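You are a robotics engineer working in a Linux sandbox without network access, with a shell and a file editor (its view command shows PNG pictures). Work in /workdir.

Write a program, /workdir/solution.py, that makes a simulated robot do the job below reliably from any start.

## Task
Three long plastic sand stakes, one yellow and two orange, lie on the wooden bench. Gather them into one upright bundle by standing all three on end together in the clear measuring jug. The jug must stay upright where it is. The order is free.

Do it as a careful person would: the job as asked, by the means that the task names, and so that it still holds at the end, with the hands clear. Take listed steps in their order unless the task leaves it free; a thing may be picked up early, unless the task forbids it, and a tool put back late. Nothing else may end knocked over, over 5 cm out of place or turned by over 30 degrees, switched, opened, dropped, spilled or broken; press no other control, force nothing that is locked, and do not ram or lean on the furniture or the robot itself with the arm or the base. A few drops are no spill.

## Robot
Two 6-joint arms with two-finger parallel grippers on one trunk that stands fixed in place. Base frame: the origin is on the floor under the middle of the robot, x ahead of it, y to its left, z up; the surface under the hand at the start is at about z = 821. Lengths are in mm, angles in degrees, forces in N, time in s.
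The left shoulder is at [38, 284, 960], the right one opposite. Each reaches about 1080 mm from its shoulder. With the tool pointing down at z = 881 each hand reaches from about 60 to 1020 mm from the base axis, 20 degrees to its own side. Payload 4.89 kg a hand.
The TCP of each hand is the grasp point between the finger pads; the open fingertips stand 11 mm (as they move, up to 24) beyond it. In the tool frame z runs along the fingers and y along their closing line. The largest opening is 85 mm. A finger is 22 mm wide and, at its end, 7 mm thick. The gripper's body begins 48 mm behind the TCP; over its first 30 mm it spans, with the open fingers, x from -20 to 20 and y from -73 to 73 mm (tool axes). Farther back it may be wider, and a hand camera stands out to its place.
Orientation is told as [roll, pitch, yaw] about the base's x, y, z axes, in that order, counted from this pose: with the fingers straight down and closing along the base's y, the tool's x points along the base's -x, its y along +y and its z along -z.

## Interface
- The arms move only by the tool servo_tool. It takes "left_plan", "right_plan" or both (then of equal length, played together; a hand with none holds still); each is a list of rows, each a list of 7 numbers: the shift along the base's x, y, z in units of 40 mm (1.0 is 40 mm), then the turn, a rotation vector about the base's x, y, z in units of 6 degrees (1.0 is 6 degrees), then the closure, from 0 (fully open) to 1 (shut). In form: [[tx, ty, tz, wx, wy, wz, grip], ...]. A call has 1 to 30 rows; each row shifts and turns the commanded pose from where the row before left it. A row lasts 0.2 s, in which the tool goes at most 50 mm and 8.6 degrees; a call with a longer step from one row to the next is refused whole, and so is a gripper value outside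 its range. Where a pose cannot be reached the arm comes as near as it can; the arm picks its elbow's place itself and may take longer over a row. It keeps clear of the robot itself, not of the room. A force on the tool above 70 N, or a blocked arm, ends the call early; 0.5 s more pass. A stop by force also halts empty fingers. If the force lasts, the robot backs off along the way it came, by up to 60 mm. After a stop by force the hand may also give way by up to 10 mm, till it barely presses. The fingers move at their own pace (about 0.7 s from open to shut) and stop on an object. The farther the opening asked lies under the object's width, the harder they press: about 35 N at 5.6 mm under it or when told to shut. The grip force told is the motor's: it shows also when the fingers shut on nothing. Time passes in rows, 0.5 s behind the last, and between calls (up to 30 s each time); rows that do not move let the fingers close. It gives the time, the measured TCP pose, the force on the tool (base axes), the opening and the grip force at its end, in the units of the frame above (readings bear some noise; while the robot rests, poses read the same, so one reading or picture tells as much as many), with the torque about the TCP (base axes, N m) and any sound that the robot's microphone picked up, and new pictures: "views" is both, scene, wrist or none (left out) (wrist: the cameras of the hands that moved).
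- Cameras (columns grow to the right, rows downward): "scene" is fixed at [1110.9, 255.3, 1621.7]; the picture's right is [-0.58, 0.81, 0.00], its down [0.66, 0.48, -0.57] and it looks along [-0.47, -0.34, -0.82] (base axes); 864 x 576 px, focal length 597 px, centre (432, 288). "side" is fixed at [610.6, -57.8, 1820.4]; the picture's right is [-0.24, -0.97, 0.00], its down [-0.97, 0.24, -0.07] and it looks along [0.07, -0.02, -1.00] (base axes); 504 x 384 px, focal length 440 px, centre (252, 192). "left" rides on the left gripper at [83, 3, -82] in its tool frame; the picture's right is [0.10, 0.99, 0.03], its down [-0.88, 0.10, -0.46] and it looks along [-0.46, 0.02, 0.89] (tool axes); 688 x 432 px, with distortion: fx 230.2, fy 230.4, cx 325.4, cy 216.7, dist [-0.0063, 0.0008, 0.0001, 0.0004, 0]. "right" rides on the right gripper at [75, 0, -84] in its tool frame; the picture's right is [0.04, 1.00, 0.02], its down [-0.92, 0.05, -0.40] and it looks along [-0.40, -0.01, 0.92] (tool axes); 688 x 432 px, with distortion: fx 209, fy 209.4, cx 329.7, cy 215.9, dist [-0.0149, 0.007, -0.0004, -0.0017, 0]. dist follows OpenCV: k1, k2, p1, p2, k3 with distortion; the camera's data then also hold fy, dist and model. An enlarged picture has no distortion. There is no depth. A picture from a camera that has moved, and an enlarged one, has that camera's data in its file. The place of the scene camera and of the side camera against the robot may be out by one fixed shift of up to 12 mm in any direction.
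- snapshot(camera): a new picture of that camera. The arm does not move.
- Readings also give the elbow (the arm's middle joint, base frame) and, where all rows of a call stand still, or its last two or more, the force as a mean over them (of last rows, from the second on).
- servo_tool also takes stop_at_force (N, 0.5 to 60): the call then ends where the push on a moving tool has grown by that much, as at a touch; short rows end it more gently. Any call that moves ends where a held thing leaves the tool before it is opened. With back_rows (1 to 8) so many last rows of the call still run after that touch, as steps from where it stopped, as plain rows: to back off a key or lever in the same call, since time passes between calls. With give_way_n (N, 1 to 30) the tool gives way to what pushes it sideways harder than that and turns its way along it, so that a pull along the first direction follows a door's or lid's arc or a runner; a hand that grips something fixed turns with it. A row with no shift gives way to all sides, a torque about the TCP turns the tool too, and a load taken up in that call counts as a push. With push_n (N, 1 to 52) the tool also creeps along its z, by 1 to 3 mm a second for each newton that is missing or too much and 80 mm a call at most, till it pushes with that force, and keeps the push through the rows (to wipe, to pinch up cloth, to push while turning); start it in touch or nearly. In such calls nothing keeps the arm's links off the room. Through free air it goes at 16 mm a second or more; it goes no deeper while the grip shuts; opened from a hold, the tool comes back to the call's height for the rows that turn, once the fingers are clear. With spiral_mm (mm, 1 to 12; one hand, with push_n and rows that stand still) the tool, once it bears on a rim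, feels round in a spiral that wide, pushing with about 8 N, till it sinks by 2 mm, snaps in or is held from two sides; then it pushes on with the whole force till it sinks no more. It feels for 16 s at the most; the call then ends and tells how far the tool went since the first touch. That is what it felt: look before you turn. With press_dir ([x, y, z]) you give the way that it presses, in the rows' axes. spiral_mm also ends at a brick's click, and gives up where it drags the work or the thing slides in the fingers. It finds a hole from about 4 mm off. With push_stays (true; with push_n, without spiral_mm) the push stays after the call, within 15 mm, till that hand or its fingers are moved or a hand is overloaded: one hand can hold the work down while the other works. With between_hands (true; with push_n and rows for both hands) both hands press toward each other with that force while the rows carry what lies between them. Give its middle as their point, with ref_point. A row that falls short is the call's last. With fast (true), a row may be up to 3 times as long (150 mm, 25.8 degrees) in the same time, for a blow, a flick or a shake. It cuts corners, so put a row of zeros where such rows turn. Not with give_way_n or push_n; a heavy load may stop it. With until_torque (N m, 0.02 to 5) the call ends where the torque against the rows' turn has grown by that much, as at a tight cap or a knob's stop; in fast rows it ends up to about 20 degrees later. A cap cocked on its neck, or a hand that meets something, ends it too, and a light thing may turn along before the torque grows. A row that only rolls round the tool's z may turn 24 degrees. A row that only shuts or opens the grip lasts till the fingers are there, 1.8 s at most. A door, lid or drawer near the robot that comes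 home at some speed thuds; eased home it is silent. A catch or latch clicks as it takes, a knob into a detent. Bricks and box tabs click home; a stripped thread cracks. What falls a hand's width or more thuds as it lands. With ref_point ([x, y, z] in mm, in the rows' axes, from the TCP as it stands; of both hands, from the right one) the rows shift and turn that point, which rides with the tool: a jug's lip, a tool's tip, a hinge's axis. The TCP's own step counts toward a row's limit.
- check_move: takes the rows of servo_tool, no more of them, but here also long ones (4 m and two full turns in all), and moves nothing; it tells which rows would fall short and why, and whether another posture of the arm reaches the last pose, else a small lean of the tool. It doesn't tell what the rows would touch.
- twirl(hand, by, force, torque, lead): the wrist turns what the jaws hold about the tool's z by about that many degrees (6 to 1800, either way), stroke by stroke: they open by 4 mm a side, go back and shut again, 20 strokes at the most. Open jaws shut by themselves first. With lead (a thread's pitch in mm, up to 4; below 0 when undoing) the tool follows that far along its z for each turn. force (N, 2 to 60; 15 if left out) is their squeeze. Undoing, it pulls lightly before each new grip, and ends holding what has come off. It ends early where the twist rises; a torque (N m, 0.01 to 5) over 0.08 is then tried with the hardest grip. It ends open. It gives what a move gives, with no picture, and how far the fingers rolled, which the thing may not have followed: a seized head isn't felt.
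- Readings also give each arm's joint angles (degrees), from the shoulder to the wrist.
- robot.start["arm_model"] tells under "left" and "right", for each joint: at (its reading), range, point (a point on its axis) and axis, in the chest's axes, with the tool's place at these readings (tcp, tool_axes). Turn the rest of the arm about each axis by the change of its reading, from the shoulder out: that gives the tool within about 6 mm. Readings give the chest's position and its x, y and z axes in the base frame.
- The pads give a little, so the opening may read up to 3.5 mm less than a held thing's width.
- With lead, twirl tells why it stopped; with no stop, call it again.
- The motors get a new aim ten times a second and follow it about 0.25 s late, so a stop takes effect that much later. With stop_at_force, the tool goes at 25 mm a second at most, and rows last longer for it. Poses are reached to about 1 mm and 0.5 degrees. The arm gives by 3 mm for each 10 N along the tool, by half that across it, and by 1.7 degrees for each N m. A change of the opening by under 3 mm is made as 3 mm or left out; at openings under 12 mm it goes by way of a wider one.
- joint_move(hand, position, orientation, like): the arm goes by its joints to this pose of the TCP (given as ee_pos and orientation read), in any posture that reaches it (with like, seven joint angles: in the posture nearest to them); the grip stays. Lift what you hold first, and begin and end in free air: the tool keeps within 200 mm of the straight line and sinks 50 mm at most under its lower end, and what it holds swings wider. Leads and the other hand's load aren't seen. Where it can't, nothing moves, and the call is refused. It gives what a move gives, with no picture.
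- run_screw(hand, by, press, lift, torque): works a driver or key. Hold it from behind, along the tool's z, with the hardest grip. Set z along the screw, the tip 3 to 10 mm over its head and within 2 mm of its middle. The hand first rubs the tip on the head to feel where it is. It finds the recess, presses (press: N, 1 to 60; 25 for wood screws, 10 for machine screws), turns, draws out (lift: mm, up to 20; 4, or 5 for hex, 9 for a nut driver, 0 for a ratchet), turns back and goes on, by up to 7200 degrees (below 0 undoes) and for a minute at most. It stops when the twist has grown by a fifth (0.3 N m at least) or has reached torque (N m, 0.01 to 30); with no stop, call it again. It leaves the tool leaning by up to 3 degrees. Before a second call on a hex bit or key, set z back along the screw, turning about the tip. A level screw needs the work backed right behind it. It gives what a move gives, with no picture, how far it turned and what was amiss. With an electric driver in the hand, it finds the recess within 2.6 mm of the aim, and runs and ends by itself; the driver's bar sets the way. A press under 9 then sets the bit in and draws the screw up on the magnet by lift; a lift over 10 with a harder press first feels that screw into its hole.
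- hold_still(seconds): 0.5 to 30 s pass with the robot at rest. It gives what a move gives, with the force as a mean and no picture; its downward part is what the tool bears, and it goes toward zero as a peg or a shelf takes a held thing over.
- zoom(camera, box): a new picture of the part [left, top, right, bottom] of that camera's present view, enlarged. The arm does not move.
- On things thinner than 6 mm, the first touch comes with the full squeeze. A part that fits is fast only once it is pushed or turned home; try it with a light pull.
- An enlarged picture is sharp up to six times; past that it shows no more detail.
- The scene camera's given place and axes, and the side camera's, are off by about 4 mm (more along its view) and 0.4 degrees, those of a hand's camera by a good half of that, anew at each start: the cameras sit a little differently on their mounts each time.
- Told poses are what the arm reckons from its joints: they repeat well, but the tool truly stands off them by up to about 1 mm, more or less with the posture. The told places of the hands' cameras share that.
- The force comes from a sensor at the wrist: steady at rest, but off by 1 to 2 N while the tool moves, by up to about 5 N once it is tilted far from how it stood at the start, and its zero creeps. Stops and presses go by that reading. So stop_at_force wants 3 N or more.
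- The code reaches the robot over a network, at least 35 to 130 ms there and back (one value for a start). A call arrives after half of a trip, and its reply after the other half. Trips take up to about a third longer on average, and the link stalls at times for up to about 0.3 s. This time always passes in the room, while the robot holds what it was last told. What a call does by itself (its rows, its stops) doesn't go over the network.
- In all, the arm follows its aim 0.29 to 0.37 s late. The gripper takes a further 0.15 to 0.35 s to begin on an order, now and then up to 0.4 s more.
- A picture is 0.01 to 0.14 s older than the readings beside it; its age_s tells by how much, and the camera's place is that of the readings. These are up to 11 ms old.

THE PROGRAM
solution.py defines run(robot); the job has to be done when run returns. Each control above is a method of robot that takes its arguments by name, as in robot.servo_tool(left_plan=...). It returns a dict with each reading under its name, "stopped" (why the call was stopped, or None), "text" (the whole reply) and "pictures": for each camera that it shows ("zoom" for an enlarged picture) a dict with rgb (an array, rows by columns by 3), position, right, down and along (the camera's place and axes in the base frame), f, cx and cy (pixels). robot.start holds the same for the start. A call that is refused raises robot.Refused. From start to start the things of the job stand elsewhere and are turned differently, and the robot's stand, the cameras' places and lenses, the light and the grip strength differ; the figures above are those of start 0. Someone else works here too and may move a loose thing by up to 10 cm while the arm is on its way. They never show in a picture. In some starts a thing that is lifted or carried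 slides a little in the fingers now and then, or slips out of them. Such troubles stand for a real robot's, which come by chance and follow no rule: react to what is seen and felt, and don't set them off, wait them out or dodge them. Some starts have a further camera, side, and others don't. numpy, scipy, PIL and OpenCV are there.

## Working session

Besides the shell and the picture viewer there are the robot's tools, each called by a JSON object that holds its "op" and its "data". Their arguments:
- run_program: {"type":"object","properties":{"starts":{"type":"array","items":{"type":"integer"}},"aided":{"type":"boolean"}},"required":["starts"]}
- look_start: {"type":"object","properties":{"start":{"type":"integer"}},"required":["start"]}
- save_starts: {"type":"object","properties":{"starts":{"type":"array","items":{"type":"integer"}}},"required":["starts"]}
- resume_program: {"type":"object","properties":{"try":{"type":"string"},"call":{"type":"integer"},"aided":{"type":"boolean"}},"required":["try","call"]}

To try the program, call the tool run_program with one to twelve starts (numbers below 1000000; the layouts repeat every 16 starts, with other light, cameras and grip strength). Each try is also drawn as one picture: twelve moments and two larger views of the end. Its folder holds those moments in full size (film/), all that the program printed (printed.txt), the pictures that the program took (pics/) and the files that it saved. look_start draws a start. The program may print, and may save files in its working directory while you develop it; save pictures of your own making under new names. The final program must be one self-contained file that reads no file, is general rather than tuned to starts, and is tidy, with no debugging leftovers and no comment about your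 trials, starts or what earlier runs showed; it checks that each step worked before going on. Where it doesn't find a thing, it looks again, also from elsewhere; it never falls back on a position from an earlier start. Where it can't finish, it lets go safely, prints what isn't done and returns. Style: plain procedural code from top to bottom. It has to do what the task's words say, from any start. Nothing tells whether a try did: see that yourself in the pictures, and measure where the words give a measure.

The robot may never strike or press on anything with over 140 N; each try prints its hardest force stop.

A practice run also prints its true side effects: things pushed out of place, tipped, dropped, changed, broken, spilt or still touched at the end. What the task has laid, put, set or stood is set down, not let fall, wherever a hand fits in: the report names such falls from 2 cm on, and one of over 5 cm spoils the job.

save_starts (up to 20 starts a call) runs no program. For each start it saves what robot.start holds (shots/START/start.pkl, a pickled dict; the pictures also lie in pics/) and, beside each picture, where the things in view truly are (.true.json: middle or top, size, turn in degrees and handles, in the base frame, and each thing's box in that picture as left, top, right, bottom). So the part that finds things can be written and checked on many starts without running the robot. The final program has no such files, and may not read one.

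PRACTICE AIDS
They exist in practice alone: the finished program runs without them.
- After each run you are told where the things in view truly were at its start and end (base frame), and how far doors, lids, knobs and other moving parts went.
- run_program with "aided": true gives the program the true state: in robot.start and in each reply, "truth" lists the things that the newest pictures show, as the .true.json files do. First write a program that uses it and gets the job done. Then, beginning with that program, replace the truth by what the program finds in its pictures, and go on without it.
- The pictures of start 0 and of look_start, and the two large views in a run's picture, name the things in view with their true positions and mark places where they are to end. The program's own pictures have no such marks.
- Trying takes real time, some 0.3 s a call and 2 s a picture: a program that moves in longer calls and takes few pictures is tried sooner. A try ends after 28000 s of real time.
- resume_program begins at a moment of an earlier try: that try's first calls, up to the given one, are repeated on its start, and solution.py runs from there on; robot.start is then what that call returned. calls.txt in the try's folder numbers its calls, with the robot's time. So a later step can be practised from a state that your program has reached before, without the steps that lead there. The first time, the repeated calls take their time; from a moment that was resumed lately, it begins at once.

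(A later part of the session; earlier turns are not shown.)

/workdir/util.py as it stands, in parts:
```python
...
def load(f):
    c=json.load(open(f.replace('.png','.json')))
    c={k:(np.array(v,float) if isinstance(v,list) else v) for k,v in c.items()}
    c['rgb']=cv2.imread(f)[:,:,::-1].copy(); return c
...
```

```bash
cd /workdir && cut -c1-260 runs/006_start0/log.txt; ls runs/006_start0 runs/006_start0/pics | head -150 | tr '\n' ' '
```

```text
[8 5s] fit_lying orange mid[832.6 139.9 830.8] yaw46 lean90 s0.909 m0.93 (0.4)
[8 5s] fit_lying orange mid[703.4 169.5 830.3] yaw-99 lean90 s0.897 m0.93 (0.5)
[8 5s] fit_lying orange mid[ 964.3 -473.6  829.3] yaw-97 lean90 s0.825 m0.48 (0.4)
[8 5s] fit_lying orange mid[ 898.2 -503.6  828.6] yaw84 lean90 s0.768 m0.65 (0.4)
[8 5s] fit_lying yellow mid[ 787.6 -346.   828.2] yaw126 lean90 s0.943 m0.95 (0.4)
[8 5s] fit_lying yellow mid[ 965.7 -295.   830.2] yaw174 lean90 s0.815 m0.47 (0.4)
[8 5s] fit_lying yellow mid[1004.9 -366.7  829.5] yaw106 lean90 s0.843 m0.45 (0.3)
[8 5s] find_jug [890.4 -61.3 819.9] s0.947 str0.39 lead1.48 (2.8)
[8 5s] survey bench 819.9 size 0.909 lying 3 (8.0)
[15 16s] find_jug [890.1 -61.4 819.9] s0.947 str0.48 lead1.73 (0.3)
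[15 16s] find_handle 183.0 (0.0)
[15 16s] find_standing 
     TRUE stake[784, -345, 829] y126.0 t0 jug[893, -62, 826] y-179.0 tNone stake[830, 138, 829] y45.0 t0 stake[706, 171, 829] y-100.0 t0 (0.1)
[15 16s] plan_next right [ 787.6 -346.   126.1] (0, 0, 8, 0) cost 7.0/13.2  (0.9)
[18 26s] fit_lying yellow mid[ 785.3 -344.3  831.1] yaw127 lean90 s0.923 m0.97 (0.0)
[20 32s] feel_down True [733.6, -273.9, 842.2] F[0.2, -0.5, 1.8] (0.0)
[23 36s] measure_hold d[ 0.8  1.2 -4.8] axis [-0.7  0.6 -3.9] rib [0.2 0.  1. ] gap 26.5 yellow mid[ 784.5 -342.8  827.7] yaw126 lean86 s0.923 m0.96
     TRUE stake[784, -345, 829] y125.0 t0 jug[893, -62, 826] y-179.0 tNone stake[830, 138, 829] y45.0 t0 stake[706, 171, 829] y-100.0 t0 (0.1)
[23 36s] pick_up ok (0.2)
[25 37s] SOUND ['heard: thud']
[25 40s] move SHORT stopped in row 12 (right hand): the held thing left the tool; the commanded pose is now the measured one [('right', array([ 810.5, -229.7, 1090.6]), array([ 912.8, -171.5, 1172.1]), 0.0)]
     TRUE stake[847, -249, 829] y22.0 t179 jug[893, -62, 826] y-180.0 tNone stake[830, 138, 829] y45.0 t0 stake[706, 171, 829] y-100.0 t0 (0.0)
[25 40s] travel FAILED (0.0)
[25 40s] carry FAILED (0.0)
[33 47s] fit_lying orange mid[832.9 139.5 830.2] yaw46 lean90 s0.905 m0.94 (0.4)
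[33 47s] fit_lying orange mid[703.4 168.9 830.2] yaw-100 lean90 s0.898 m0.94 (0.4)
[33 47s] fit_lying orange mid[ 965.  -470.3  828.3] yaw-97 lean90 s0.899 m0.46 (0.3)
[33 47s] fit_lying orange mid[ 898.5 -516.8  828.3] yaw84 lean90 s0.898 m0.52 (0.3)
[33 47s] fit_lying yellow mid[ 848.2 -249.9  834.1] yaw22 lean90 s0.912 m0.91 (0.3)
[33 47s] fit_lying yellow mid[ 965.2 -299.8  829. ] yaw-8 lean90 s0.902 m0.31 (0.3)
[33 47s] fit_lying yellow mid[1006.1 -371.8  829.5] yaw106 lean90 s0.903 m0.46 (0.3)
[33 47s] find_jug [889.6 -61.6 819.9] s0.944 str0.36 lead1.36 (2.6)
[33 47s] survey bench 819.9 size 0.909 lying 3 (5.9)
[40 56s] find_jug [889.9 -61.4 819.9] s0.947 str0.47 lead1.84 (0.3)
[40 56s] find_handle 183.0 (0.0)
[40 56s] find_standing 
     TRUE stake[847, -249, 829] y22.0 t179 jug[893, -62, 826] y-180.0 tNone stake[830, 138, 829] y45.0 t0 stake[706, 171, 829] y-100.0 t0 (0.1)
[40 56s] plan_next left [832.9 139.5  46.1] (0, 0, 8, 0) cost 10.1/14.7  (1.2)
[43 64s] fit_lying orange mid[833.7 137.7 828.9] yaw46 lean90 s0.911 m0.97 (0.0)
[45 70s] feel_down True [893.5, 199.9, 846.5] F[-0.1, 0.7, 0.5] (0.0)
[48 74s] measure_hold NONE
     TRUE stake[847, -249, 829] y22.0 t179 jug[893, -62, 826] y-180.0 tNone stake[829, 204, 829] y40.0 t0 stake[706, 171, 829] y-100.0 t0 (0.1)
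[49 76s] pick_up FAILED (0.3)
[58 87s] fit_lying orange mid[829.4 204.4 830.5] yaw41 lean90 s0.909 m0.92 (0.4)
[58 87s] fit_lying orange mid[702.6 168.8 831.4] yaw-99 lean90 s0.904 m0.93 (0.3)
[58 87s] fit_lying orange mid[ 899.1 -514.2  828.4] yaw83 lean90 s0.893 m0.51 (0.3)
[58 87s] fit_lying orange mid[ 963.2 -480.   830.3] yaw84 lean90 s0.899 m0.34 (0.3)
[58 87s] fit_lying yellow mid[ 847.4 -250.   834.1] yaw21 lean90 s0.913 m0.93 (0.4)
[58 87s] fit_lying yellow mid[1078.9 -702.5  828.3] yaw-96 lean90 s0.909 m0.35 (0.3)
[58 87s] fit_lying yellow mid[1007.2 -374.6  832.1] yaw106 lean90 s0.899 m0.47 (0.4)
[58 87s] find_jug [891.  -61.4 819.9] s0.942 str0.42 lead1.68 (2.8)
[58 87s] survey bench 819.9 size 0.909 lying 3 (6.1)
[65 95s] find_jug [889.5 -61.5 819.9] s0.946 str0.48 lead1.80 (0.2)
[65 95s] find_handle 183.0 (0.0)
[65 95s] find_standing 
     TRUE stake[847, -249, 829] y22.0 t179 jug[893, -62, 826] y-180.0 tNone stake[829, 204, 829] y40.0 t0 stake[706, 171, 829] y-100.0 t0 (0.1)
[65 95s] plan_next left [829.4 204.4  40.7] (0, 0, 8, 0) cost 8.6/13.0  (0.9)
[68 104s] fit_lying orange mid[831.9 202.7 828.4] yaw40 lean90 s0.910 m0.93 (0.0)
[70 110s] feel_down True [898.4, 258.9, 842.5] F[0.3, 0.9, 0.0] (0.0)
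[73 114s] measure_hold d[ 2.3  1.4 -2.6] axis [-0.1  0.6 -0.8] rib [-0.2 -0.  -1. ] gap 26.1 orange mid[834.2 204.1 830.2] yaw40 lean89 s0.910 m0.94
     TRUE stake[847, -249, 829] y22.0 t179 jug[893, -62, 826] y-180.0 tNone stake[829, 203, 829] y39.0 t0 stake[706, 171, 829] y-100.0 t0 (0.1)
[73 114s] pick_up ok (0.2)
[74 115s] move SHORT stopped in row 4 (left hand): the held thing left the tool; the commanded pose is now the measured one [('left', array([897.2, 259.2, 886.3]), array([897.1, 259.1, 887.1]), 0.0)]
     TRUE stake[847, -249, 829] y22.0 t179 jug[893, -62, 826] y-180.0 tNone stake[832, 203, 829] y40.0 t0 stake[706, 171, 829] y-100.0 t0 (0.0)
[74 115s] carry FAILED (0.0)
[83 125s] fit_lying orange mid[834.4 204.  830.7] yaw41 lean90 s0.906 m0.92 (0.4)
[83 125s] fit_lying orange mid[703.2 169.1 830.5] yaw-99 lean90 s0.901 m0.92 (0.3)
[83 125s] fit_lying orange mid[ 898.7 -515.9  828.4] yaw84 lean90 s0.899 m0.52 (0.3)
[83 125s] fit_lying orange mid[ 963.3 -480.   829.8] yaw85 lean90 s0.903 m0.42 (0.3)
[83 125s] fit_lying yellow mid[ 846.6 -250.5  834.5] yaw22 lean90 s0.911 m0.92 (0.4)
[83 125s] fit_lying yellow mid[ 965.1 -297.2  832.5] yaw171 lean90 s0.896 m0.31 (0.4)
[83 125s] fit_lying yellow mid[1005.4 -372.2  831.5] yaw108 lean90 s0.899 m0.39 (0.4)
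[83 125s] find_jug [890.1 -61.4 819.9] s0.949 str0.35 lead1.41 (2.6)
[83 125s] survey bench 819.9 size 0.909 lying 3 (6.0)
[90 134s] find_jug [889.9 -61.4 819.9] s0.947 str0.48 lead1.89 (0.3)
[90 134s] find_handle 183.0 (0.0)
[90 134s] find_standing 
     TRUE stake[847, -249, 829] y22.0 t179 jug[893, -62, 826] y-180.0 tNone stake[832, 203, 829] y40.0 t0 stake[706, 171, 829] y-100.0 t0 (0.1)
[90 134s] plan_next left [834.4 204.   40.6] (0, 0, 8, 0) cost 8.6/13.0  (1.3)
[93 143s] fit_lying orange mid[836.3 202.  828.7] yaw40 lean90 s0.910 m0.93 (0.0)
[95 150s] feel_down True [902.1, 257.1, 842.2] F[-0.1, 0.5, 1.1] (0.0)
[98 153s] measure_hold d[ 0.8  2.1 -0.9] axis [-0.   1.  -0.3] rib [-0.1 -0.  -1. ] gap 26.5 orange mid[837.4 202.1 829.2] yaw39 lean90 s0.910 m0.96
     TRUE stake[847, -249, 829] y22.0 t179 jug[893, -62, 826] y-180.0 tNone stake[833, 202, 829] y39.0 t0 stake[706, 171, 829] y-100.0 t0 (0.1)
[98 153s] pick_up ok (0.2)
[100 159s] carry ok (0.0)
[103 159s] measure_hold d[-0.7 -0.7 -0.8] axis [-1.  -1.2 -5.2] rib [-0.2 -0.  -1. ] gap 26.1 orange mid[ 922.2   65.2 1074. ] yaw8 lean9 s0.910 m0.97
     TRUE stake[847, -249, 829] y22.0 t179 jug[893, -62, 826] y-180.0 tNone stake[924, 67, 1069] y5.0 t81 stake[706, 171, 829] y-100.0 t0 (0.1)
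[107 159s] find_jug [889.8 -62.1 819.9] s0.944 str0.43 lead1.54 (0.2)
[109 170s] move SHORT stopped in row 6 (left hand): the force on the tool changed by as much as was asked; the commanded pose now lies on the row's line, as far along as the tool got [('left', array([ 920.5,  -59.3, 1018.3]), array([ 921.1,  -59.7, 1015.3]), 2
     TRUE stake[847, -249, 829] y22.0 t179 jug[893, -62, 826] y-180.0 tNone stake[916, -58, 918] y-3.0 t77 stake[706, 171, 829] y-100.0 t0 (0.0)
[111 174s] stand_in_jug ok (0.6)
[120 183s] find_jug [889.8 -60.9 819.9] s0.947 str0.46 lead1.80 (0.3)
[120 183s] find_handle 183.0 (0.0)
[120 183s] find_standing orange mid[899.9 -58.7 900.1] yaw3 lean33 s0.909 m0.99
     TRUE stake[847, -249, 829] y22.0 t179 jug[893, -62, 826] y-179.0 tNone stake[899, -57, 905] y4.0 t57 stake[706, 171, 829] y-100.0 t0 (0.1)
[120 183s] plan_next right [703.2 169.1 261. ] (0, 0, 8, -8) cost 17.2/31.6  (1.7)
[123 192s] fit_lying orange mid[704.5 169.8 829.8] yaw-99 lean90 s0.916 m0.98 (0.0)
[125 198s] feel_down True [694.0, 83.0, 846.5] F[0.0, -0.8, 0.6] (0.0)
[128 202s] measure_hold d[ 0.7  2.1 -1.8] axis [0.1 0.7 0.5] rib [-0.1  0.1 -1. ] gap 27.3 orange mid[703.6 168.9 831.3] yaw-100 lean90 s0.916 m0.96
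     TRUE stake[847, -249, 829] y22.0 t179 jug[893, -62, 826] y-179.0 tNone stake[899, -57, 905] y4.0 t57 stake[705, 171, 829] y-100.0 t0 (0.1)
[128 202s] pick_up ok (0.2)
[130 205s] move SHORT stopped in row 4 (right hand): the held thing left the tool; the commanded pose is now the measured one [('right', array([ 692.8,   82.5, 1003.9]), array([ 908.9, -218.5, 1164. ]), 0.0)]
     TRUE stake[847, -249, 829] y22.0 t179 jug[893, -62, 826] y-179.0 tNone stake[899, -57, 905] y4.0 t57 stake[697, 158, 829] y-91.0 t0 (0.0)
[130 205s] travel FAILED (0.0)
[130 205s] carry FAILED (0.0)
[139 213s] fit_lying orange mid[695.5 156.  830.3] yaw-90 lean90 s0.904 m0.93 (0.4)
[139 213s] fit_lying orange mid[ 965.1 -469.3  828.7] yaw-97 lean90 s0.898 m0.48 (0.3)
[139 213s] fit_lying orange mid[ 898.  -518.1  828.3] yaw84 lean90 s0.897 m0.52 (0.3)
[139 213s] fit_lying orange mid[1138.  -652.3  828. ] yaw83 lean90 s0.912 m0.45 (0.3)
[139 213s] fit_lying yellow mid[ 848.6 -249.3  835.2] yaw22 lean90 s0.915 m0.91 (0.3)
[139 213s] fit_lying yellow mid[ 965.7 -300.1  829.5] yaw-8 lean90 s0.901 m0.32 (0.3)
[139 213s] fit_lying yellow mid[1005.2 -369.4  830.4] yaw107 lean90 s0.903 m0.48 (0.3)
[139 213s] find_jug [889.2 -61.4 819.9] s0.945 str0.35 lead1.27 (2.8)
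[139 213s] survey bench 819.9 size 0.909 lying 2 (6.1)
[146 222s] find_jug [889.6 -60.9 819.9] s0.947 str0.46 lead1.93 (0.3)
[146 222s] find_handle 183.0 (0.0)
[146 222s] find_standing orange mid[899.7 -58.7 900.1] yaw3 lean33 s0.909 m0.99
     TRUE stake[847, -249, 829] y22.0 t179 jug[893, -62, 826] y-179.0 tNone stake[899, -57, 905] y4.0 t57 stake[697, 158, 829] y-91.0 t0 (0.1)
[146 222s] plan_next right [ 848.6 -249.3   21.7] (-145, 180, 15, 0) cost 9.5/9.5 LAY (5.2)
[149 234s] fit_lying yellow mid[ 847.2 -247.6  832.6] yaw21 lean90 s0.923 m0.97 (0.0)
[151 241s] feel_down True [806.8, -263.6, 843.1] F[0.3, -0.4, 0.9] (0.0)
[154 245s] measure_hold d[ 1.7  0.7 -1.6] axis [-0.8  0.3  3.7] rib [-0.2 -0.   1. ] gap 18.7 yellow mid[ 846.1 -247.7  836.7] yaw22 lean94 s0.923 m0.98
     TRUE stake[847, -249, 829] y21.0 t179 jug[893, -62, 826] y-179.0 tNone stake[899, -57, 905] y4.0 t57 stake[697, 158, 829] y-91.0 t0 (0.1)
[154 245s] pick_up ok (0.3)
[156 252s] carry ok (0.0)
[158 257s] feel_down True [760.8, -295.9, 851.4] F[-0.2, 0.1, 0.7] (0.0)
[168 269s] fit_lying orange mid[694.2 155.1 831.5] yaw-90 lean90 s0.902 m0.92 (0.4)
[168 269s] fit_lying orange mid[ 898.9 -514.7  828.3] yaw84 lean90 s0.894 m0.50 (0.4)
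[168 269s] fit_lying orange mid[ 962.5 -483.4  829.4] yaw85 lean90 s0.898 m0.34 (0.3)
[168 269s] fit_lying orange mid[988.  529.6 828.1] yaw-96 lean90 s0.905 m0.38 (0.4)
[168 269s] fit_lying yellow mid[ 739.8 -258.5  835.6] yaw120 lean90 s0.920 m0.97 (0.4)
[168 269s] fit_lying yellow mid[1078.6 -702.4  828.1] yaw-96 lean90 s0.909 m0.35 (0.3)
[168 269s] fit_lying yellow mid[1006.7 -374.3  832.5] yaw107 lean90 s0.899 m0.47 (0.3)
[168 269s] find_jug [890.  -61.  819.9] s0.943 str0.38 lead1.59 (2.6)
[168 269s] survey bench 819.9 size 0.909 lying 2 (6.1)
[175 278s] find_jug [889.6 -61.  819.9] s0.947 str0.46 lead1.87 (0.2)
[175 278s] find_handle 183.0 (0.0)
[175 278s] find_standing orange mid[899.7 -58.8 900.1] yaw3 lean33 s0.909 m0.99
     TRUE stake[741, -257, 828] y120.0 t180 jug[893, -62, 826] y-179.0 tNone stake[899, -57, 905] y4.0 t57 stake[697, 158, 829] y-91.0 t0 (0.1)
[175 278s] plan_next right [ 739.8 -258.5  120.2] (0, 0, 16, 0) cost 8.9/23.4  (2.1)
[178 288s] fit_lying yellow mid[ 738.7 -255.6  838. ] yaw120 lean90 s0.931 m0.97 (0.1)
[180 295s] feel_down True [694.9, -179.0, 843.1] F[-0.1, 0.0, 0.5] (0.0)
[183 298s] measure_hold d[ 6.   0.4 -7. ] axis [-0.1  0.  -0.2] rib [0.3 0.  1. ] gap 26.1 yellow mid[ 735.2 -248.7  833.9] yaw120 lean90 s0.931 m0.96
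     TRUE stake[741, -257, 828] y120.0 t180 jug[893, -62, 826] y-179.0 tNone stake[899, -57, 905] y4.0 t57 stake[697, 158, 829] y-91.0 t0 (0.1)
[183 298s] pick_up ok (0.3)
[185 305s] carry ok (0.0)
[188 305s] measure_hold d[-11.    0.2  11.4] axis [-0.1  0.3 -0.4] rib [0.3 0.1 1. ] gap 26.1 yellow mid[ 918.9 -206.3 1069.6] yaw-2 lean14 s0.931 m0.90
     TRUE stake[917, -207, 1072] y2.0 t101 jug[893, -62, 826] y-179.0 tNone stake[899, -57, 905] y4.0 t57 stake[697, 158, 829] y-91.0 t0 (0.1)
[192 305s] find_jug [889.6 -60.9 819.9] s0.948 str0.48 lead1.65 (0.2)
[195 319s] feel_down True [913.8, -30.0, 1008.2] F[-0.2, -0.6, 0.0] (0.0)
[197 324s] stand_in_jug ok (0.9)
[206 333s] find_jug [891.3 -57.8 819.9] s0.948 str0.43 lead2.01 (0.3)
[206 333s] find_handle 183.0 (0.0)
[206 333s] find_standing yellow mid[892.6 -35.2 904.7] yaw13 lean28 s0.909 m0.89 | orange mid[901.2 -63.5 899.8] yaw9 lean34 s0.909 m0.75
     TRUE stake[898, -35, 904] y12.0 t94 jug[894, -59, 826] y-177.0 tNone stake[901, -55, 905] y8.0 t57 stake[697, 158, 829] y-91.0 t0 (0.1)
[206 333s] plan_next NONE (53.1)
[214 370s] fit_lying orange mid[695.2 155.8 829.6] yaw-90 lean90 s0.902 m0.92 (0.4)
[214 370s] fit_lying orange mid[ 897.8 -516.2  828.9] yaw84 lean90 s0.901 m0.51 (0.4)
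[214 370s] fit_lying orange mid[ 963.1 -482.2  829.9] yaw85 lean90 s0.903 m0.43 (0.4)
[214 370s] fit_lying orange mid[1151.8 -644.7  828.2] yaw95 lean90 s0.909 m0.32 (0.4)
[214 370s] fit_lying yellow mid[ 966.1 -298.2  832.9] yaw173 lean90 s0.897 m0.30 (0.3)
[214 370s] fit_lying yellow mid[1006.1 -374.   831.8] yaw108 lean90 s0.900 m0.38 (0.4)
[214 370s] fit_lying yellow mid[ 942.9 -410.3  828.2] yaw0 lean90 s0.898 m0.25 (0.3)
[214 370s] find_jug [891.3 -57.8 819.9] s0.947 str0.31 lead1.08 (2.8)
[214 370s] survey bench 819.9 size 0.909 lying 1 (6.5)
[221 379s] find_jug [891.3 -57.8 819.9] s0.948 str0.42 lead2.01 (0.3)
[221 379s] find_handle 183.0 (0.0)
[221 379s] find_standing yellow mid[892.7 -35.3 904.7] yaw13 lean28 s0.909 m0.90 | orange mid[901.3 -63.6 899.8] yaw9 lean34 s0.909 m0.75 | orange mid[898.6 -41.6 905. ] yaw13 lean27 s0.909 m0.56
     TRUE stake[898, -35, 904] y12.0 t94 jug[894, -59, 826] y-177.0 tNone stake[901, -55, 905] y8.0 t57 stake[697, 158, 829] y-91.0 t0 (0.1)
runs/006_start0: calls.pkl calls.txt film film.png log.txt pics printed.txt solution.py  runs/006_start0/pics: 000_left.json 000_left.png 000_right.json 000_right.png 000_scene.json 000_scene.png 000_side.json 000_side.png 002_left.json 002_left.png 003_right.json 003_right.png 004_scene.json 004_scene.png 006_left.json 006_left.png 007_right.json 007_right.png 008_scene.json 008_scene.png 011_left.json 011_left.png 012_zoom.json 012_zoom.png 013_right.json 013_right.png 014_zoom.json 014_zoom.png 015_scene.json 015_scene.png 016_zoom.json 016_zoom.png 020_right.json 020_right.png 026_right.json 026_right.png 032_left.json 032_left.png 033_right.json 033_right.png 034_scene.json 034_scene.png 036_left.json 036_left.png 037_right.json 037_right.png 038_scene.json 038_scene.png 041_left.json 041_left.png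 042_zoom.json 042_zoom.png 043_right.json 043_right.png 044_zoom.json 044_zoom.png 045_scene.json 045_scene.png 046_zoom.json 046_zoom.png 050_left.json 050_left.png 056_left.json 056_left.png 062_left.json 062_left.png 063_right.json 063_right.png 064_scene.json 064_scene.png 066_left.json 066_left.png 067_right.json 067_right.png 068_scene.json 068_scene.png 071_left.json 071_left.png 072_zoom.json 072_zoom.png 073_right.json 073_right.png 074_zoom.json 074_zoom.png 075_scene.json 075_scene.png 076_zoom.json 076_zoom.png 080_left.json 080_left.png 086_left.json 086_left.png 091_left.json 091_left.png 092_right.json 092_right.png 093_scene.json 093_scene.png 095_left.json 095_left.png 096_right.json 096_right.png 097_scene.json 097_scene.png 100_left.json 100_left.png 101_zoom.json 101_zoom.png 102_right.json 102_right.png 103_zoom.json 103_zoom.png 104_scene.json 104_scene.png 105_zoom.json 105_zoom.png 109_left.json 109_left.png 115_left.json 115_left.png 118_left.json 118_left.png 119_right.json 119_right.png 120_zoom.json 120_zoom.png 121_right.json 121_right.png 122_zoom.json 122_zoom.png 123_scene.json 123_scene.png 124_zoom.json 124_zoom.png 134_left.json 134_left.png 135_zoom.json 135_zoom.png 136_right.json 
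```

View /workdir/runs/006_start0/film.png

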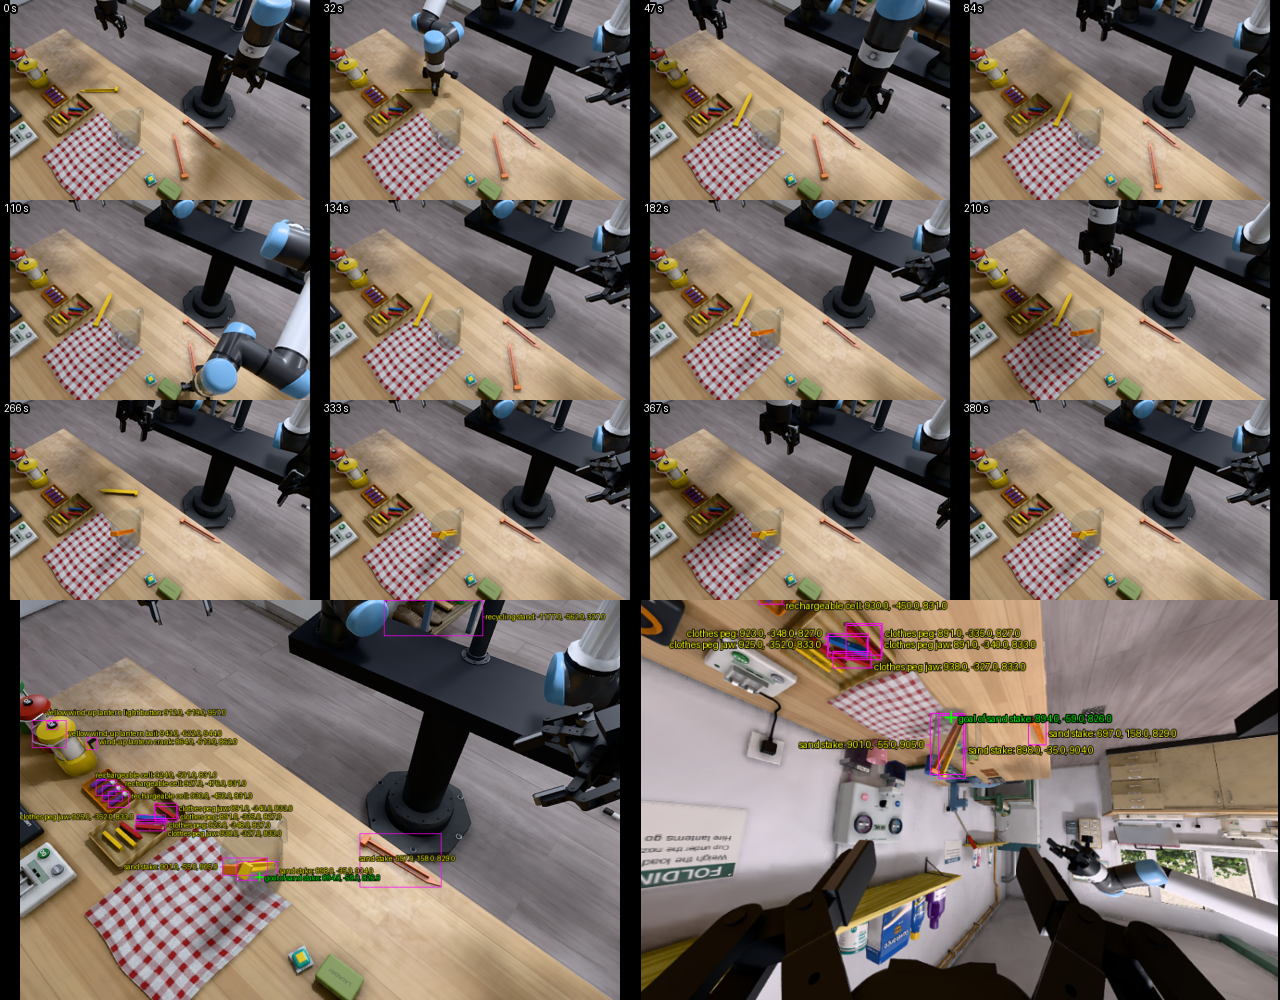

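```bash
cd /workdir && grep -v "fit_lying.*m0.[0-5]" runs/006_start1/log.txt | cut -c1-230 | head -90
```

```text
[8 6s] fit_lying orange mid[766.5 207.9 865.4] yaw-99 lean90 s0.920 m0.83 (0.4)
[8 6s] fit_lying orange mid[675.9 239.1 864.8] yaw-95 lean90 s0.905 m0.76 (0.3)
[8 6s] fit_lying yellow mid[ 782.  -419.5  864.9] yaw148 lean90 s0.926 m0.86 (0.3)
[8 6s] find_jug [ 733.8 -147.   856.7] s0.954 str0.40 lead1.83 (2.7)
[8 6s] survey bench 856.7 size 0.920 lying 3 (7.5)
[15 17s] find_jug [ 739.9 -148.9  856.7] s0.955 str0.44 lead2.10 (0.2)
[15 17s] find_handle 135.0 (0.0)
[15 17s] find_standing 
     TRUE stake[784, -425, 859] y148.0 t0 jug[742, -150, 855] y136.0 tNone stake[775, 208, 859] y-100.0 t0 stake[685, 241, 859] y-95.0 t0 (0.1)
[15 17s] plan_next left [766.5 207.9 261.3] (0, 0, 8, 0) cost 7.6/13.9  (1.1)
[18 27s] fit_lying orange mid[771.7 197.5 865.1] yaw-100 lean90 s0.919 m0.96 (0.1)
[20 35s] feel_down True [757.5, 112.1, 872.8] F[-0.4, 0.1, 0.6] (0.0)
[23 38s] measure_hold d[ 0.7  1.7 -3.4] axis [0.  0.8 0.3] rib [-0.1  0.  -1. ] gap 27.1 orange mid[771.  196.3 863.4] yaw-100 lean90 s0.919 m0.98
     TRUE stake[784, -425, 859] y148.0 t0 jug[742, -150, 855] y136.0 tNone stake[775, 208, 859] y-100.0 t0 stake[685, 241, 859] y-95.0 t0 (0.1)
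[23 38s] pick_up ok (0.3)
[25 40s] SOUND ['heard: thud']
[25 42s] move SHORT stopped in row 7 (left hand): the held thing left the tool; the commanded pose is now the measured one [('left', array([ 757.4,  105.5, 1127. ]), array([ 760.6,  -40.4, 1205.9]), 0.0)]
     TRUE stake[784, -425, 859] y148.0 t0 jug[742, -150, 855] y136.0 tNone stake[788, 204, 859] y-96.0 t0 stake[685, 241, 859] y-95.0 t0 (0.0)
[25 42s] travel FAILED (0.0)
[25 42s] carry FAILED (0.0)
[34 51s] fit_lying orange mid[778.7 203.2 865.5] yaw-95 lean90 s0.918 m0.86 (0.3)
[34 51s] fit_lying orange mid[676.9 240.1 864.9] yaw-95 lean90 s0.915 m0.73 (0.3)
[34 51s] fit_lying yellow mid[ 781.1 -419.4  863.6] yaw146 lean90 s0.916 m0.78 (0.3)
[34 51s] find_jug [ 734.1 -146.3  856.7] s0.953 str0.33 lead1.58 (2.5)
[34 51s] survey bench 856.7 size 0.920 lying 3 (5.9)
[41 61s] find_jug [ 739.8 -149.   856.7] s0.954 str0.45 lead2.33 (0.2)
[41 61s] find_handle 135.0 (0.0)
[41 61s] find_standing 
     TRUE stake[784, -425, 859] y148.0 t0 jug[742, -150, 855] y136.0 tNone stake[788, 204, 859] y-96.0 t0 stake[685, 241, 859] y-95.0 t0 (0.1)
[41 61s] plan_next left [778.7 203.2 264.8] (0, 0, 8, 0) cost 7.8/14.0  (1.1)
[44 72s] fit_lying orange mid[784.8 193.5 864.6] yaw-96 lean90 s0.920 m0.97 (0.1)
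[46 80s] feel_down True [775.7, 106.1, 872.9] F[-0.6, 0.3, 1.0] (0.0)
[49 83s] measure_hold d[ 2.1  2.1 -4.3] axis [0.  0.8 0.1] rib [-0.1 -0.  -1. ] gap 27.1 orange mid[783.6 191.  863.8] yaw-97 lean90 s0.920 m0.97
     TRUE stake[784, -425, 859] y148.0 t0 jug[742, -150, 855] y136.0 tNone stake[787, 205, 859] y-97.0 t0 stake[685, 241, 859] y-95.0 t0 (0.1)
[49 83s] pick_up ok (0.3)
[51 90s] carry ok (0.0)
[54 90s] measure_hold d[-1.7 -0.6  0.5] axis [ 0.  -0.3  0.2] rib [-0.1 -0.1 -1. ] gap 27.1 orange mid[ 753.2  -34.7 1117.6] yaw-53 lean15 s0.920 m0.93
     TRUE stake[784, -425, 859] y148.0 t0 jug[742, -150, 855] y136.0 tNone stake[755, -34, 1105] y-54.0 t75 stake[685, 241, 859] y-95.0 t0 (0.1)
[58 90s] find_jug [ 738.2 -150.2  856.7] s0.954 str0.55 lead3.11 (0.2)
[61 102s] feel_down True [763.4, -171.2, 1050.9] F[-1.3, -1.9, 0.1] (0.0)
[63 106s] stand_in_jug ok (0.6)
[71 115s] find_jug [ 739.9 -150.2  856.7] s0.952 str0.43 lead2.28 (0.2)
[71 115s] find_handle 138.0 (0.0)
[71 115s] find_standing orange mid[ 750.4 -152.3  937.3] yaw-44 lean34 s0.920 m0.86
     TRUE stake[784, -425, 859] y148.0 t0 jug[743, -151, 855] y136.0 tNone stake[757, -155, 931] y-45.0 t96 stake[685, 241, 859] y-95.0 t0 (0.1)
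[71 115s] plan_next right [ 781.1 -419.4  146.5] (0, 0, 0, 0) cost 10.0/25.4  (1.0)
[74 124s] fit_lying yellow mid[ 782.7 -419.1  869.3] yaw148 lean90 s0.931 m0.97 (0.0)
[76 132s] feel_down True [709.0, -373.7, 870.7] F[-0.3, 0.3, 1.5] (0.0)
[79 135s] measure_hold d[ 4.8  2.  -9.4] axis [-0.3  0.9  5.9] rib [-0.1  0.   1. ] gap 27.7 yellow mid[ 778.5 -415.7  877.1] yaw147 lean96 s0.931 m0.97
     TRUE stake[785, -424, 859] y147.0 t0 jug[743, -151, 855] y136.0 tNone stake[757, -155, 931] y-45.0 t96 stake[685, 241, 859] y-95.0 t0 (0.1)
[80 138s] pick_up FAILED (0.3)
[89 147s] fit_lying orange mid[675.6 239.6 864.3] yaw-95 lean90 s0.912 m0.74 (0.3)
[89 147s] fit_lying yellow mid[ 779.  -417.9  865.1] yaw147 lean90 s0.920 m0.90 (0.3)
[89 147s] find_jug [ 734.1 -148.   856.7] s0.957 str0.44 lead1.92 (2.5)
[89 147s] survey bench 856.7 size 0.920 lying 2 (5.9)
[96 156s] find_jug [ 740.4 -150.   856.7] s0.952 str0.44 lead1.85 (0.2)
[96 156s] find_handle 138.0 (0.0)
[96 156s] find_standing orange mid[ 750.9 -152.1  937.3] yaw-44 lean34 s0.920 m0.85
     TRUE stake[785, -424, 859] y147.0 t0 jug[743, -151, 855] y136.0 tNone stake[757, -155, 931] y-45.0 t96 stake[685, 241, 859] y-95.0 t0 (0.1)
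[96 156s] plan_next left [675.6 239.6 264.7] (0, 0, 8, 0) cost 6.7/21.0  (1.0)
[99 166s] fit_lying orange mid[682.1 230.7 864. ] yaw-95 lean90 s0.921 m0.96 (0.0)
[101 173s] feel_down True [674.7, 143.1, 872.7] F[-0.3, -0.2, 0.7] (0.0)
[104 177s] measure_hold d[ 1.3  1.7 -3.5] axis [-0.   0.6 -0.1] rib [-0.1  0.  -1. ] gap 27.1 orange mid[681.2 229.  862.7] yaw-96 lean90 s0.921 m0.98
     TRUE stake[785, -424, 859] y147.0 t0 jug[743, -151, 855] y136.0 tNone stake[757, -155, 931] y-45.0 t96 stake[684, 242, 859] y-96.0 t0 (0.1)
[104 177s] pick_up ok (0.2)
[106 184s] carry ok (0.0)
[109 184s] measure_hold d[-1.4 -0.   0.8] axis [-0.7 -0.8 -3.8] rib [-0.2 -0.  -1. ] gap 26.7 orange mid[ 740.6  -50.3 1114.5] yaw-66 lean10 s0.921 m0.93
     TRUE stake[785, -424, 859] y147.0 t0 jug[743, -151, 855] y136.0 tNone stake[757, -155, 931] y-45.0 t96 stake[744, -50, 1101] y-68.0 t81 (0.1)
[113 184s] find_jug [ 738.8 -151.5  856.7] s0.953 str0.51 lead2.67 (0.2)
[116 195s] feel_down True [739.3, -185.5, 1053.4] F[-1.4, -1.7, 0.6] (0.0)
[118 200s] stand_in_jug ok (0.7)
[126 208s] find_jug [ 740.  -150.3  856.7] s0.952 str0.43 lead1.80 (0.3)
[126 208s] find_handle 141.0 (0.0)
[126 208s] find_standing orange mid[ 750.5 -152.5  937.3] yaw-44 lean34 s0.920 m0.85 | orange mid[ 735.3 -165.1  938. ] yaw-55 lean33 s0.920 m0.60
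     TRUE stake[785, -424, 859] y147.0 t0 jug[743, -151, 855] y136.0 tNone stake[757, -154, 932] y-44.0 t97 stake[742, -164, 938] y-50.0 t58 (0.1)
[126 208s] plan_next right [ 779.  -417.9  146.6] (0, 0, 8, 0) cost 6.5/29.6  (0.5)
[129 217s] fit_lying yellow mid[ 782.8 -418.5  868.5] yaw147 lean90 s0.935 m0.98 (0.0)
[131 225s] feel_down True [708.5, -370.2, 872.3] F[-0.2, -0.3, 0.5] (0.0)
[134 228s] measure_hold d[  3.4   2.7 -10.1] axis [-0.8  0.9 -4.2] rib [0.2 0.  1. ] gap 27.1 yellow mid[ 779.3 -414.6  862.3] yaw146 lean86 s0.935 m0.97
     TRUE stake[786, -423, 859] y146.0 t0 jug[743, -151, 855] y136.0 tNone stake[757, -154, 932] y-44.0 t97 stake[742, -164, 938] y-50.0 t58 (0.1)
[135 231s] pick_up FAILED (0.3)
[144 240s] fit_lying yellow mid[ 782.2 -416.9  865.7] yaw145 lean90 s0.917 m0.89 (0.3)
[144 240s] find_jug [ 734.2 -147.8  856.7] s0.956 str0.42 lead1.68 (2.7)
[144 240s] survey bench 856.7 size 0.920 lying 1 (6.0)
[151 250s] find_jug [ 739.6 -150.6  856.7] s0.952 str0.44 lead1.83 (0.3)
[151 250s] find_handle 141.0 (0.0)
[151 250s] find_standing orange mid[ 750.1 -152.8  937.3] yaw-44 lean34 s0.920 m0.86 | orange mid[ 734.9 -165.4  938. ] yaw-55 lean33 s0.920 m0.59
     TRUE stake[786, -423, 859] y146.0 t0 jug[743, -151, 855] y136.0 tNone stake[757, -154, 932] y-44.0 t97 stake[742, -164, 938] y-50.0 t58 (0.1)
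[151 250s] plan_next right [ 782.2 -416.9  145.4] (0, 0, 8, 0) cost 6.6/30.7  (0.4)
[154 259s] fit_lying yellow mid[ 783.2 -416.8  869.3] yaw146 lean90 s0.934 m0.98 (0.0)
```

View /workdir/runs/006_start1/film.png

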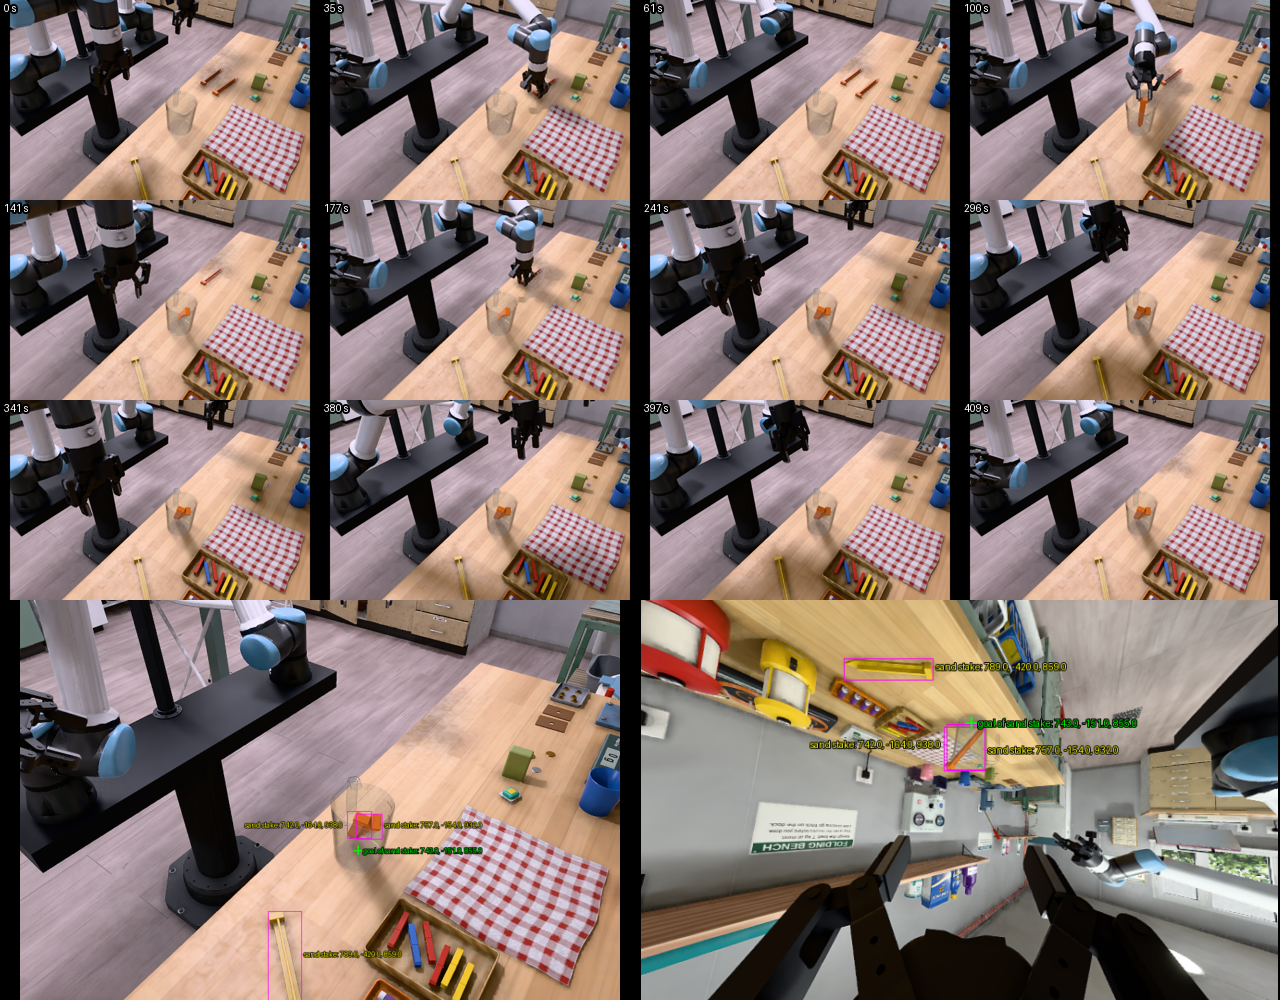

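```bash
cd /workdir && sed -n 56,68p runs/006_start1/calls.txt | cut -c1-200; python3 - <<'E'
import pickle
L=pickle.load(open('runs/006_start1/calls.pkl','rb'))
for i in (23,24,59,60,61,62):
    n,k,r=L[i]; print(i+1,n,{a:(len(b) if 'plan' in a else b) for a,b in k.items()},r['time'],r['left_ee_pos'],r['left_force'],r['left_ft_torque'],r['left_finger_gap'],r['left_grasp_force'],r['stopped'])
print(L[60][2]['text'][:1500])
print([t for t in L[70][2]['truth'] if t['name'] in('sand stake','jug')])
E
cat > solution.py <<'E'
def tr(r):
    return [(t['centre'],t['yaw'],t.get('tilt')) for t in r['truth'] if t['name']=='sand stake' and t['centre'][2]>890]
def run(robot):
    r=robot.snapshot(camera='right'); print(r['time'],tr(r),r['left_force'])
    for i in range(8):
        r=robot.servo_tool(left_plan=[[0,0,0,0,0,0,1-40/85]])
        r=robot.snapshot(camera='right'); print(r['time'],r['left_finger_gap'],tr(r))
    for i in range(3):
        robot.hold_still(seconds=5)
        r=robot.snapshot(camera='right'); print(r['time'],tr(r))
E
```

```text
56 90.6 s zoom
57 90.7 s snapshot
58 90.8 s zoom
59 93.3 s servo_tool
60 100.4 s servo_tool
61 101.7 s servo_tool
62 104.0 s servo_tool
63 105.9 s servo_tool
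64 107.4 s servo_tool
65 114.8 s servo_tool
66 114.9 s snapshot
67 115.0 s zoom
68 115.0 s snapshot
24 servo_tool {'left_plan': 4} 40.2 [757.3, 110.8, 917.4] [0.0, -0.1, -0.5] [0.01, 0.02, -0.01] 27.1 34.7 None
25 servo_tool {'left_plan': 21} 42.1 [757.4, 105.5, 1127.0] [-0.3, 0.2, 0.4] [-0.02, -0.04, -0.02] 0.0 25.0 stopped in row 7 (left hand): the held thing left the tool; the commanded pose is now the measured one
60 servo_tool {'left_plan': 6, 'stop_at_force': 6} 100.4 [763.6, -171.2, 1050.9] [-1.7, -1.6, -0.8] [0.08, -0.13, 0.29] 27.1 34.8 None
61 servo_tool {'left_plan': 21, 'stop_at_force': 4} 101.7 [763.4, -171.2, 1050.9] [-1.3, -1.9, 0.1] [0.04, -0.19, 0.3] 27.1 34.2 stopped in row 4 (left hand): the force on the tool changed by as much as was asked; the commanded pose now lies on the row's line, as far along as the tool got
62 servo_tool {'left_plan': 6} 104.0 [763.4, -171.2, 1050.8] [-1.7, -1.6, -0.6] [0.07, -0.14, 0.3] 39.9 0.1 None
63 servo_tool {'left_plan': 6} 105.9 [744.8, -144.4, 1073.7] [-1.5, -2.1, -0.2] [0.14, -0.1, 0.3] 39.9 0.1 None
time: 101.7
left_ee_pos: [763.4, -171.2, 1050.9]
left_orientation: [4.0, 68.3, 129.1]
left_force: [-1.3, -1.9, 0.1]
left_ft_torque: [0.04, -0.19, 0.3]
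left_finger_gap: 27.1
left_grasp_force: 34.2
left_joint angles: [24.3, 47.2, 0.0, 73.4, 185.7, 61.5, 169.1]
left_elbow: [341.1, 285.2, 1249.0]
right_ee_pos: [504.5, -485.0, 1206.4]
right_orientation: [-0.1, -58.1, 55.0]
right_force: [2.5, -3.8, 0.7]
right_ft_torque: [0.18, 0.13, 0.57]
right_finger_gap: 85.1
right_grasp_force: 0.0
right_joint angles: [-55.0, -13.8, 0.0, 102.3, 59.8, 37.1, -124.5]
right_elbow: [8.2, -333.0, 1372.9]
left joints allow a turn about the tool's z of: [340.0, 0.0]
chest position: [-0.0, 0.2, 960.0]
chest axes: [[1.0, 0.0, 0.0], [0.0, 1.0, 0.0], [0.0, 0.0, 1.0]]
stopped in row 4 (left hand): the force on the tool changed by as much as was asked; the commanded pose now lies on the row's line, as far along as the tool got
[{'name': 'sand stake', 'centre': [784.0, -425.0, 859.0], 'size': [193.0, 27.0, 16.0], 'yaw': 148.0, 'tilt': 0, 'foot_top_z': [851.0, 867.0]}, {'name': 'jug', 'top': [743.0, -151.0, 855.0], 'size': [69.0, 69.0], 'yaw': 136.0}, {'name': 'sand stake', 'centre': [757.0, -155.0, 931.0], 'size': [193.0, 27.0, 16.0], 'yaw': -45.0, 'tilt': 96, 'foot_top_z': [845.0, 1018.0]}, {'name': 'sand stake', 'centre': [685.0, 241.0, 859.0], 'size': [193.0, 27.0, 16.0], 'yaw': -95.0, 'tilt': 0, 'foot_top_z': [851.0, 867.0]}]
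```

{"op": "resume_program", "data": {"try": "006_start1", "call": 61, "aided": true}}

```text
start 1: the program crashed; ended at 102 s after 1 calls; force stops 0; side effects: sand stake is still touched; picture: runs/007_start1/film.png
truly, at the start (base frame, mm): sand stake middle [784.0, -425.0, 859.0], turned 148.0 degrees; jug top [742.0, -150.0, 855.0], turned 136.0 degrees; sand stake middle [775.0, 208.0, 859.0], turned -100.0 degrees; sand stake middle [685.0, 241.0, 859.0], turned -95.0 degrees; measuring jug middle [732.0, -140.0, 921.0], turned 136.0 degrees; clothes peg jaw middle [899.0, -262.0, 865.0], turned to -0.0 degrees (shut 0.0, open 13.0); clothes peg middle [898.0, -256.0, 858.0], turned 98.0 degrees; clothes peg jaw middle [936.0, -268.0, 865.0], turned to -0.0 degrees (shut 0.0, open 13.0); clothes peg middle [933.0, -264.0, 858.0], turned 129.0 degrees; clothes peg jaw middle [945.0, -240.0, 865.0], turned to -0.0 degrees (shut 0.0, open 13.0); rechargeable cell middle [955.0, -368.0, 862.0], turned -88.0 degrees; clothes peg middle [949.0, -244.0, 858.0], turned -53.0 degrees; soap bar middle [894.0, 285.0, 889.0], turned -177.0 degrees; yellow wind-up lantern light button middle [962.0, -544.0, 992.0], slid to -0.0 (shut 0.0, open 3.0); rechargeable cell middle [956.0, -395.0, 862.0], turned -88.0 degrees; wind-up lantern crank middle [912.0, -546.0, 893.0], turned to -0.0 degrees (shut 0.0, open 360.0)
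truly, at the end (base frame, mm): sand stake middle [784.0, -425.0, 859.0], turned 148.0 degrees; jug top [742.0, -150.0, 855.0], turned 136.0 degrees; sand stake middle [759.0, -167.0, 950.0], turned -52.0 degrees; sand stake middle [685.0, 241.0, 859.0], turned -95.0 degrees; measuring jug middle [732.0, -140.0, 921.0], turned 136.0 degrees; clothes peg jaw middle [899.0, -262.0, 865.0], turned to -0.0 degrees (shut 0.0, open 13.0); clothes peg middle [898.0, -256.0, 858.0], turned 98.0 degrees; clothes peg jaw middle [945.0, -240.0, 865.0], turned to -0.0 degrees (shut 0.0, open 13.0); clothes peg jaw middle [936.0, -268.0, 865.0], turned to -0.0 degrees (shut 0.0, open 13.0); clothes peg middle [949.0, -244.0, 858.0], turned -53.0 degrees; clothes peg middle [933.0, -264.0, 858.0], turned 129.0 degrees; peg tray middle [962.0, -264.0, 863.0], turned -88.0 degrees; clothes peg jaw middle [983.0, -276.0, 865.0], turned to -0.0 degrees (shut 0.0, open 13.0); clothes peg middle [983.0, -270.0, 858.0], turned 98.0 degrees; clothes peg jaw middle [999.0, -256.0, 865.0], turned to -0.0 degrees (shut 0.0, open 13.0); clothes peg middle [1000.0, -261.0, 858.0], turned -85.0 degrees
truly, parts that move: clothes peg jaw turns from 0 (shut) to 13 (open) degrees: -0 at the start, -0 to -0 on the way, -0 at the end; clothes peg jaw turns from 0 (shut) to 13 (open) degrees: -0 at the start, -0 to -0 on the way, -0 at the end; clothes peg jaw turns from 0 (shut) to 13 (open) degrees: -0 at the start, -0 to -0 on the way, -0 at the end; yellow wind-up lantern light button slides from 0 (shut) to 3 (open) mm: -0 at the start, -0 to -0 on the way, -0 at the end; wind-up lantern crank turns from 0 (shut) to 360 (open) degrees: -0 at the start, -0 to -0 on the way, -0 at the end; yellow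 wind-up lantern bail turns from 0 (shut) to 90 (open) degrees: -0 at the start, -0 to -0 on the way, -0 at the end; red camp lantern light button slides from 0 (shut) to 3 (open) mm: -0 at the start, -0 to -0 on the way, -0 at the end; clothes peg jaw turns from 0 (shut) to 13 (open) degrees: -0 at the start, -0 to -0 on the way, -0 at the end
Traceback (most recent call last):
  File "solution.py", line 4, in run
    r=robot.snapshot(camera='right'); print(r['time'],tr(r),r['left_force'])
                                            ~^^^^^^^^
KeyError: 'time'
```

```bash
cd /workdir && cat > solution.py <<'E'
def tr(r):
    return [(t['centre'],t['yaw'],t.get('tilt'),t['foot_top_z']) for t in r['truth'] if t['name']=='sand stake' and t['centre'][2]>890]
def run(robot):
    s=robot.snapshot(camera='right'); print(tr(s))
    for i in range(5):
        r=robot.servo_tool(left_plan=[[0,0,0,0,0,0,1-31/85]])
        s=robot.snapshot(camera='right'); print(r['time'],r['left_finger_gap'],tr(s))
    for i in range(3):
        r=robot.hold_still(seconds=5)
        s=robot.snapshot(camera='right'); print(r['time'],tr(s))
    robot.zoom(camera='right',box=[270,60,390,200])
E
```

```text
(no output)
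```

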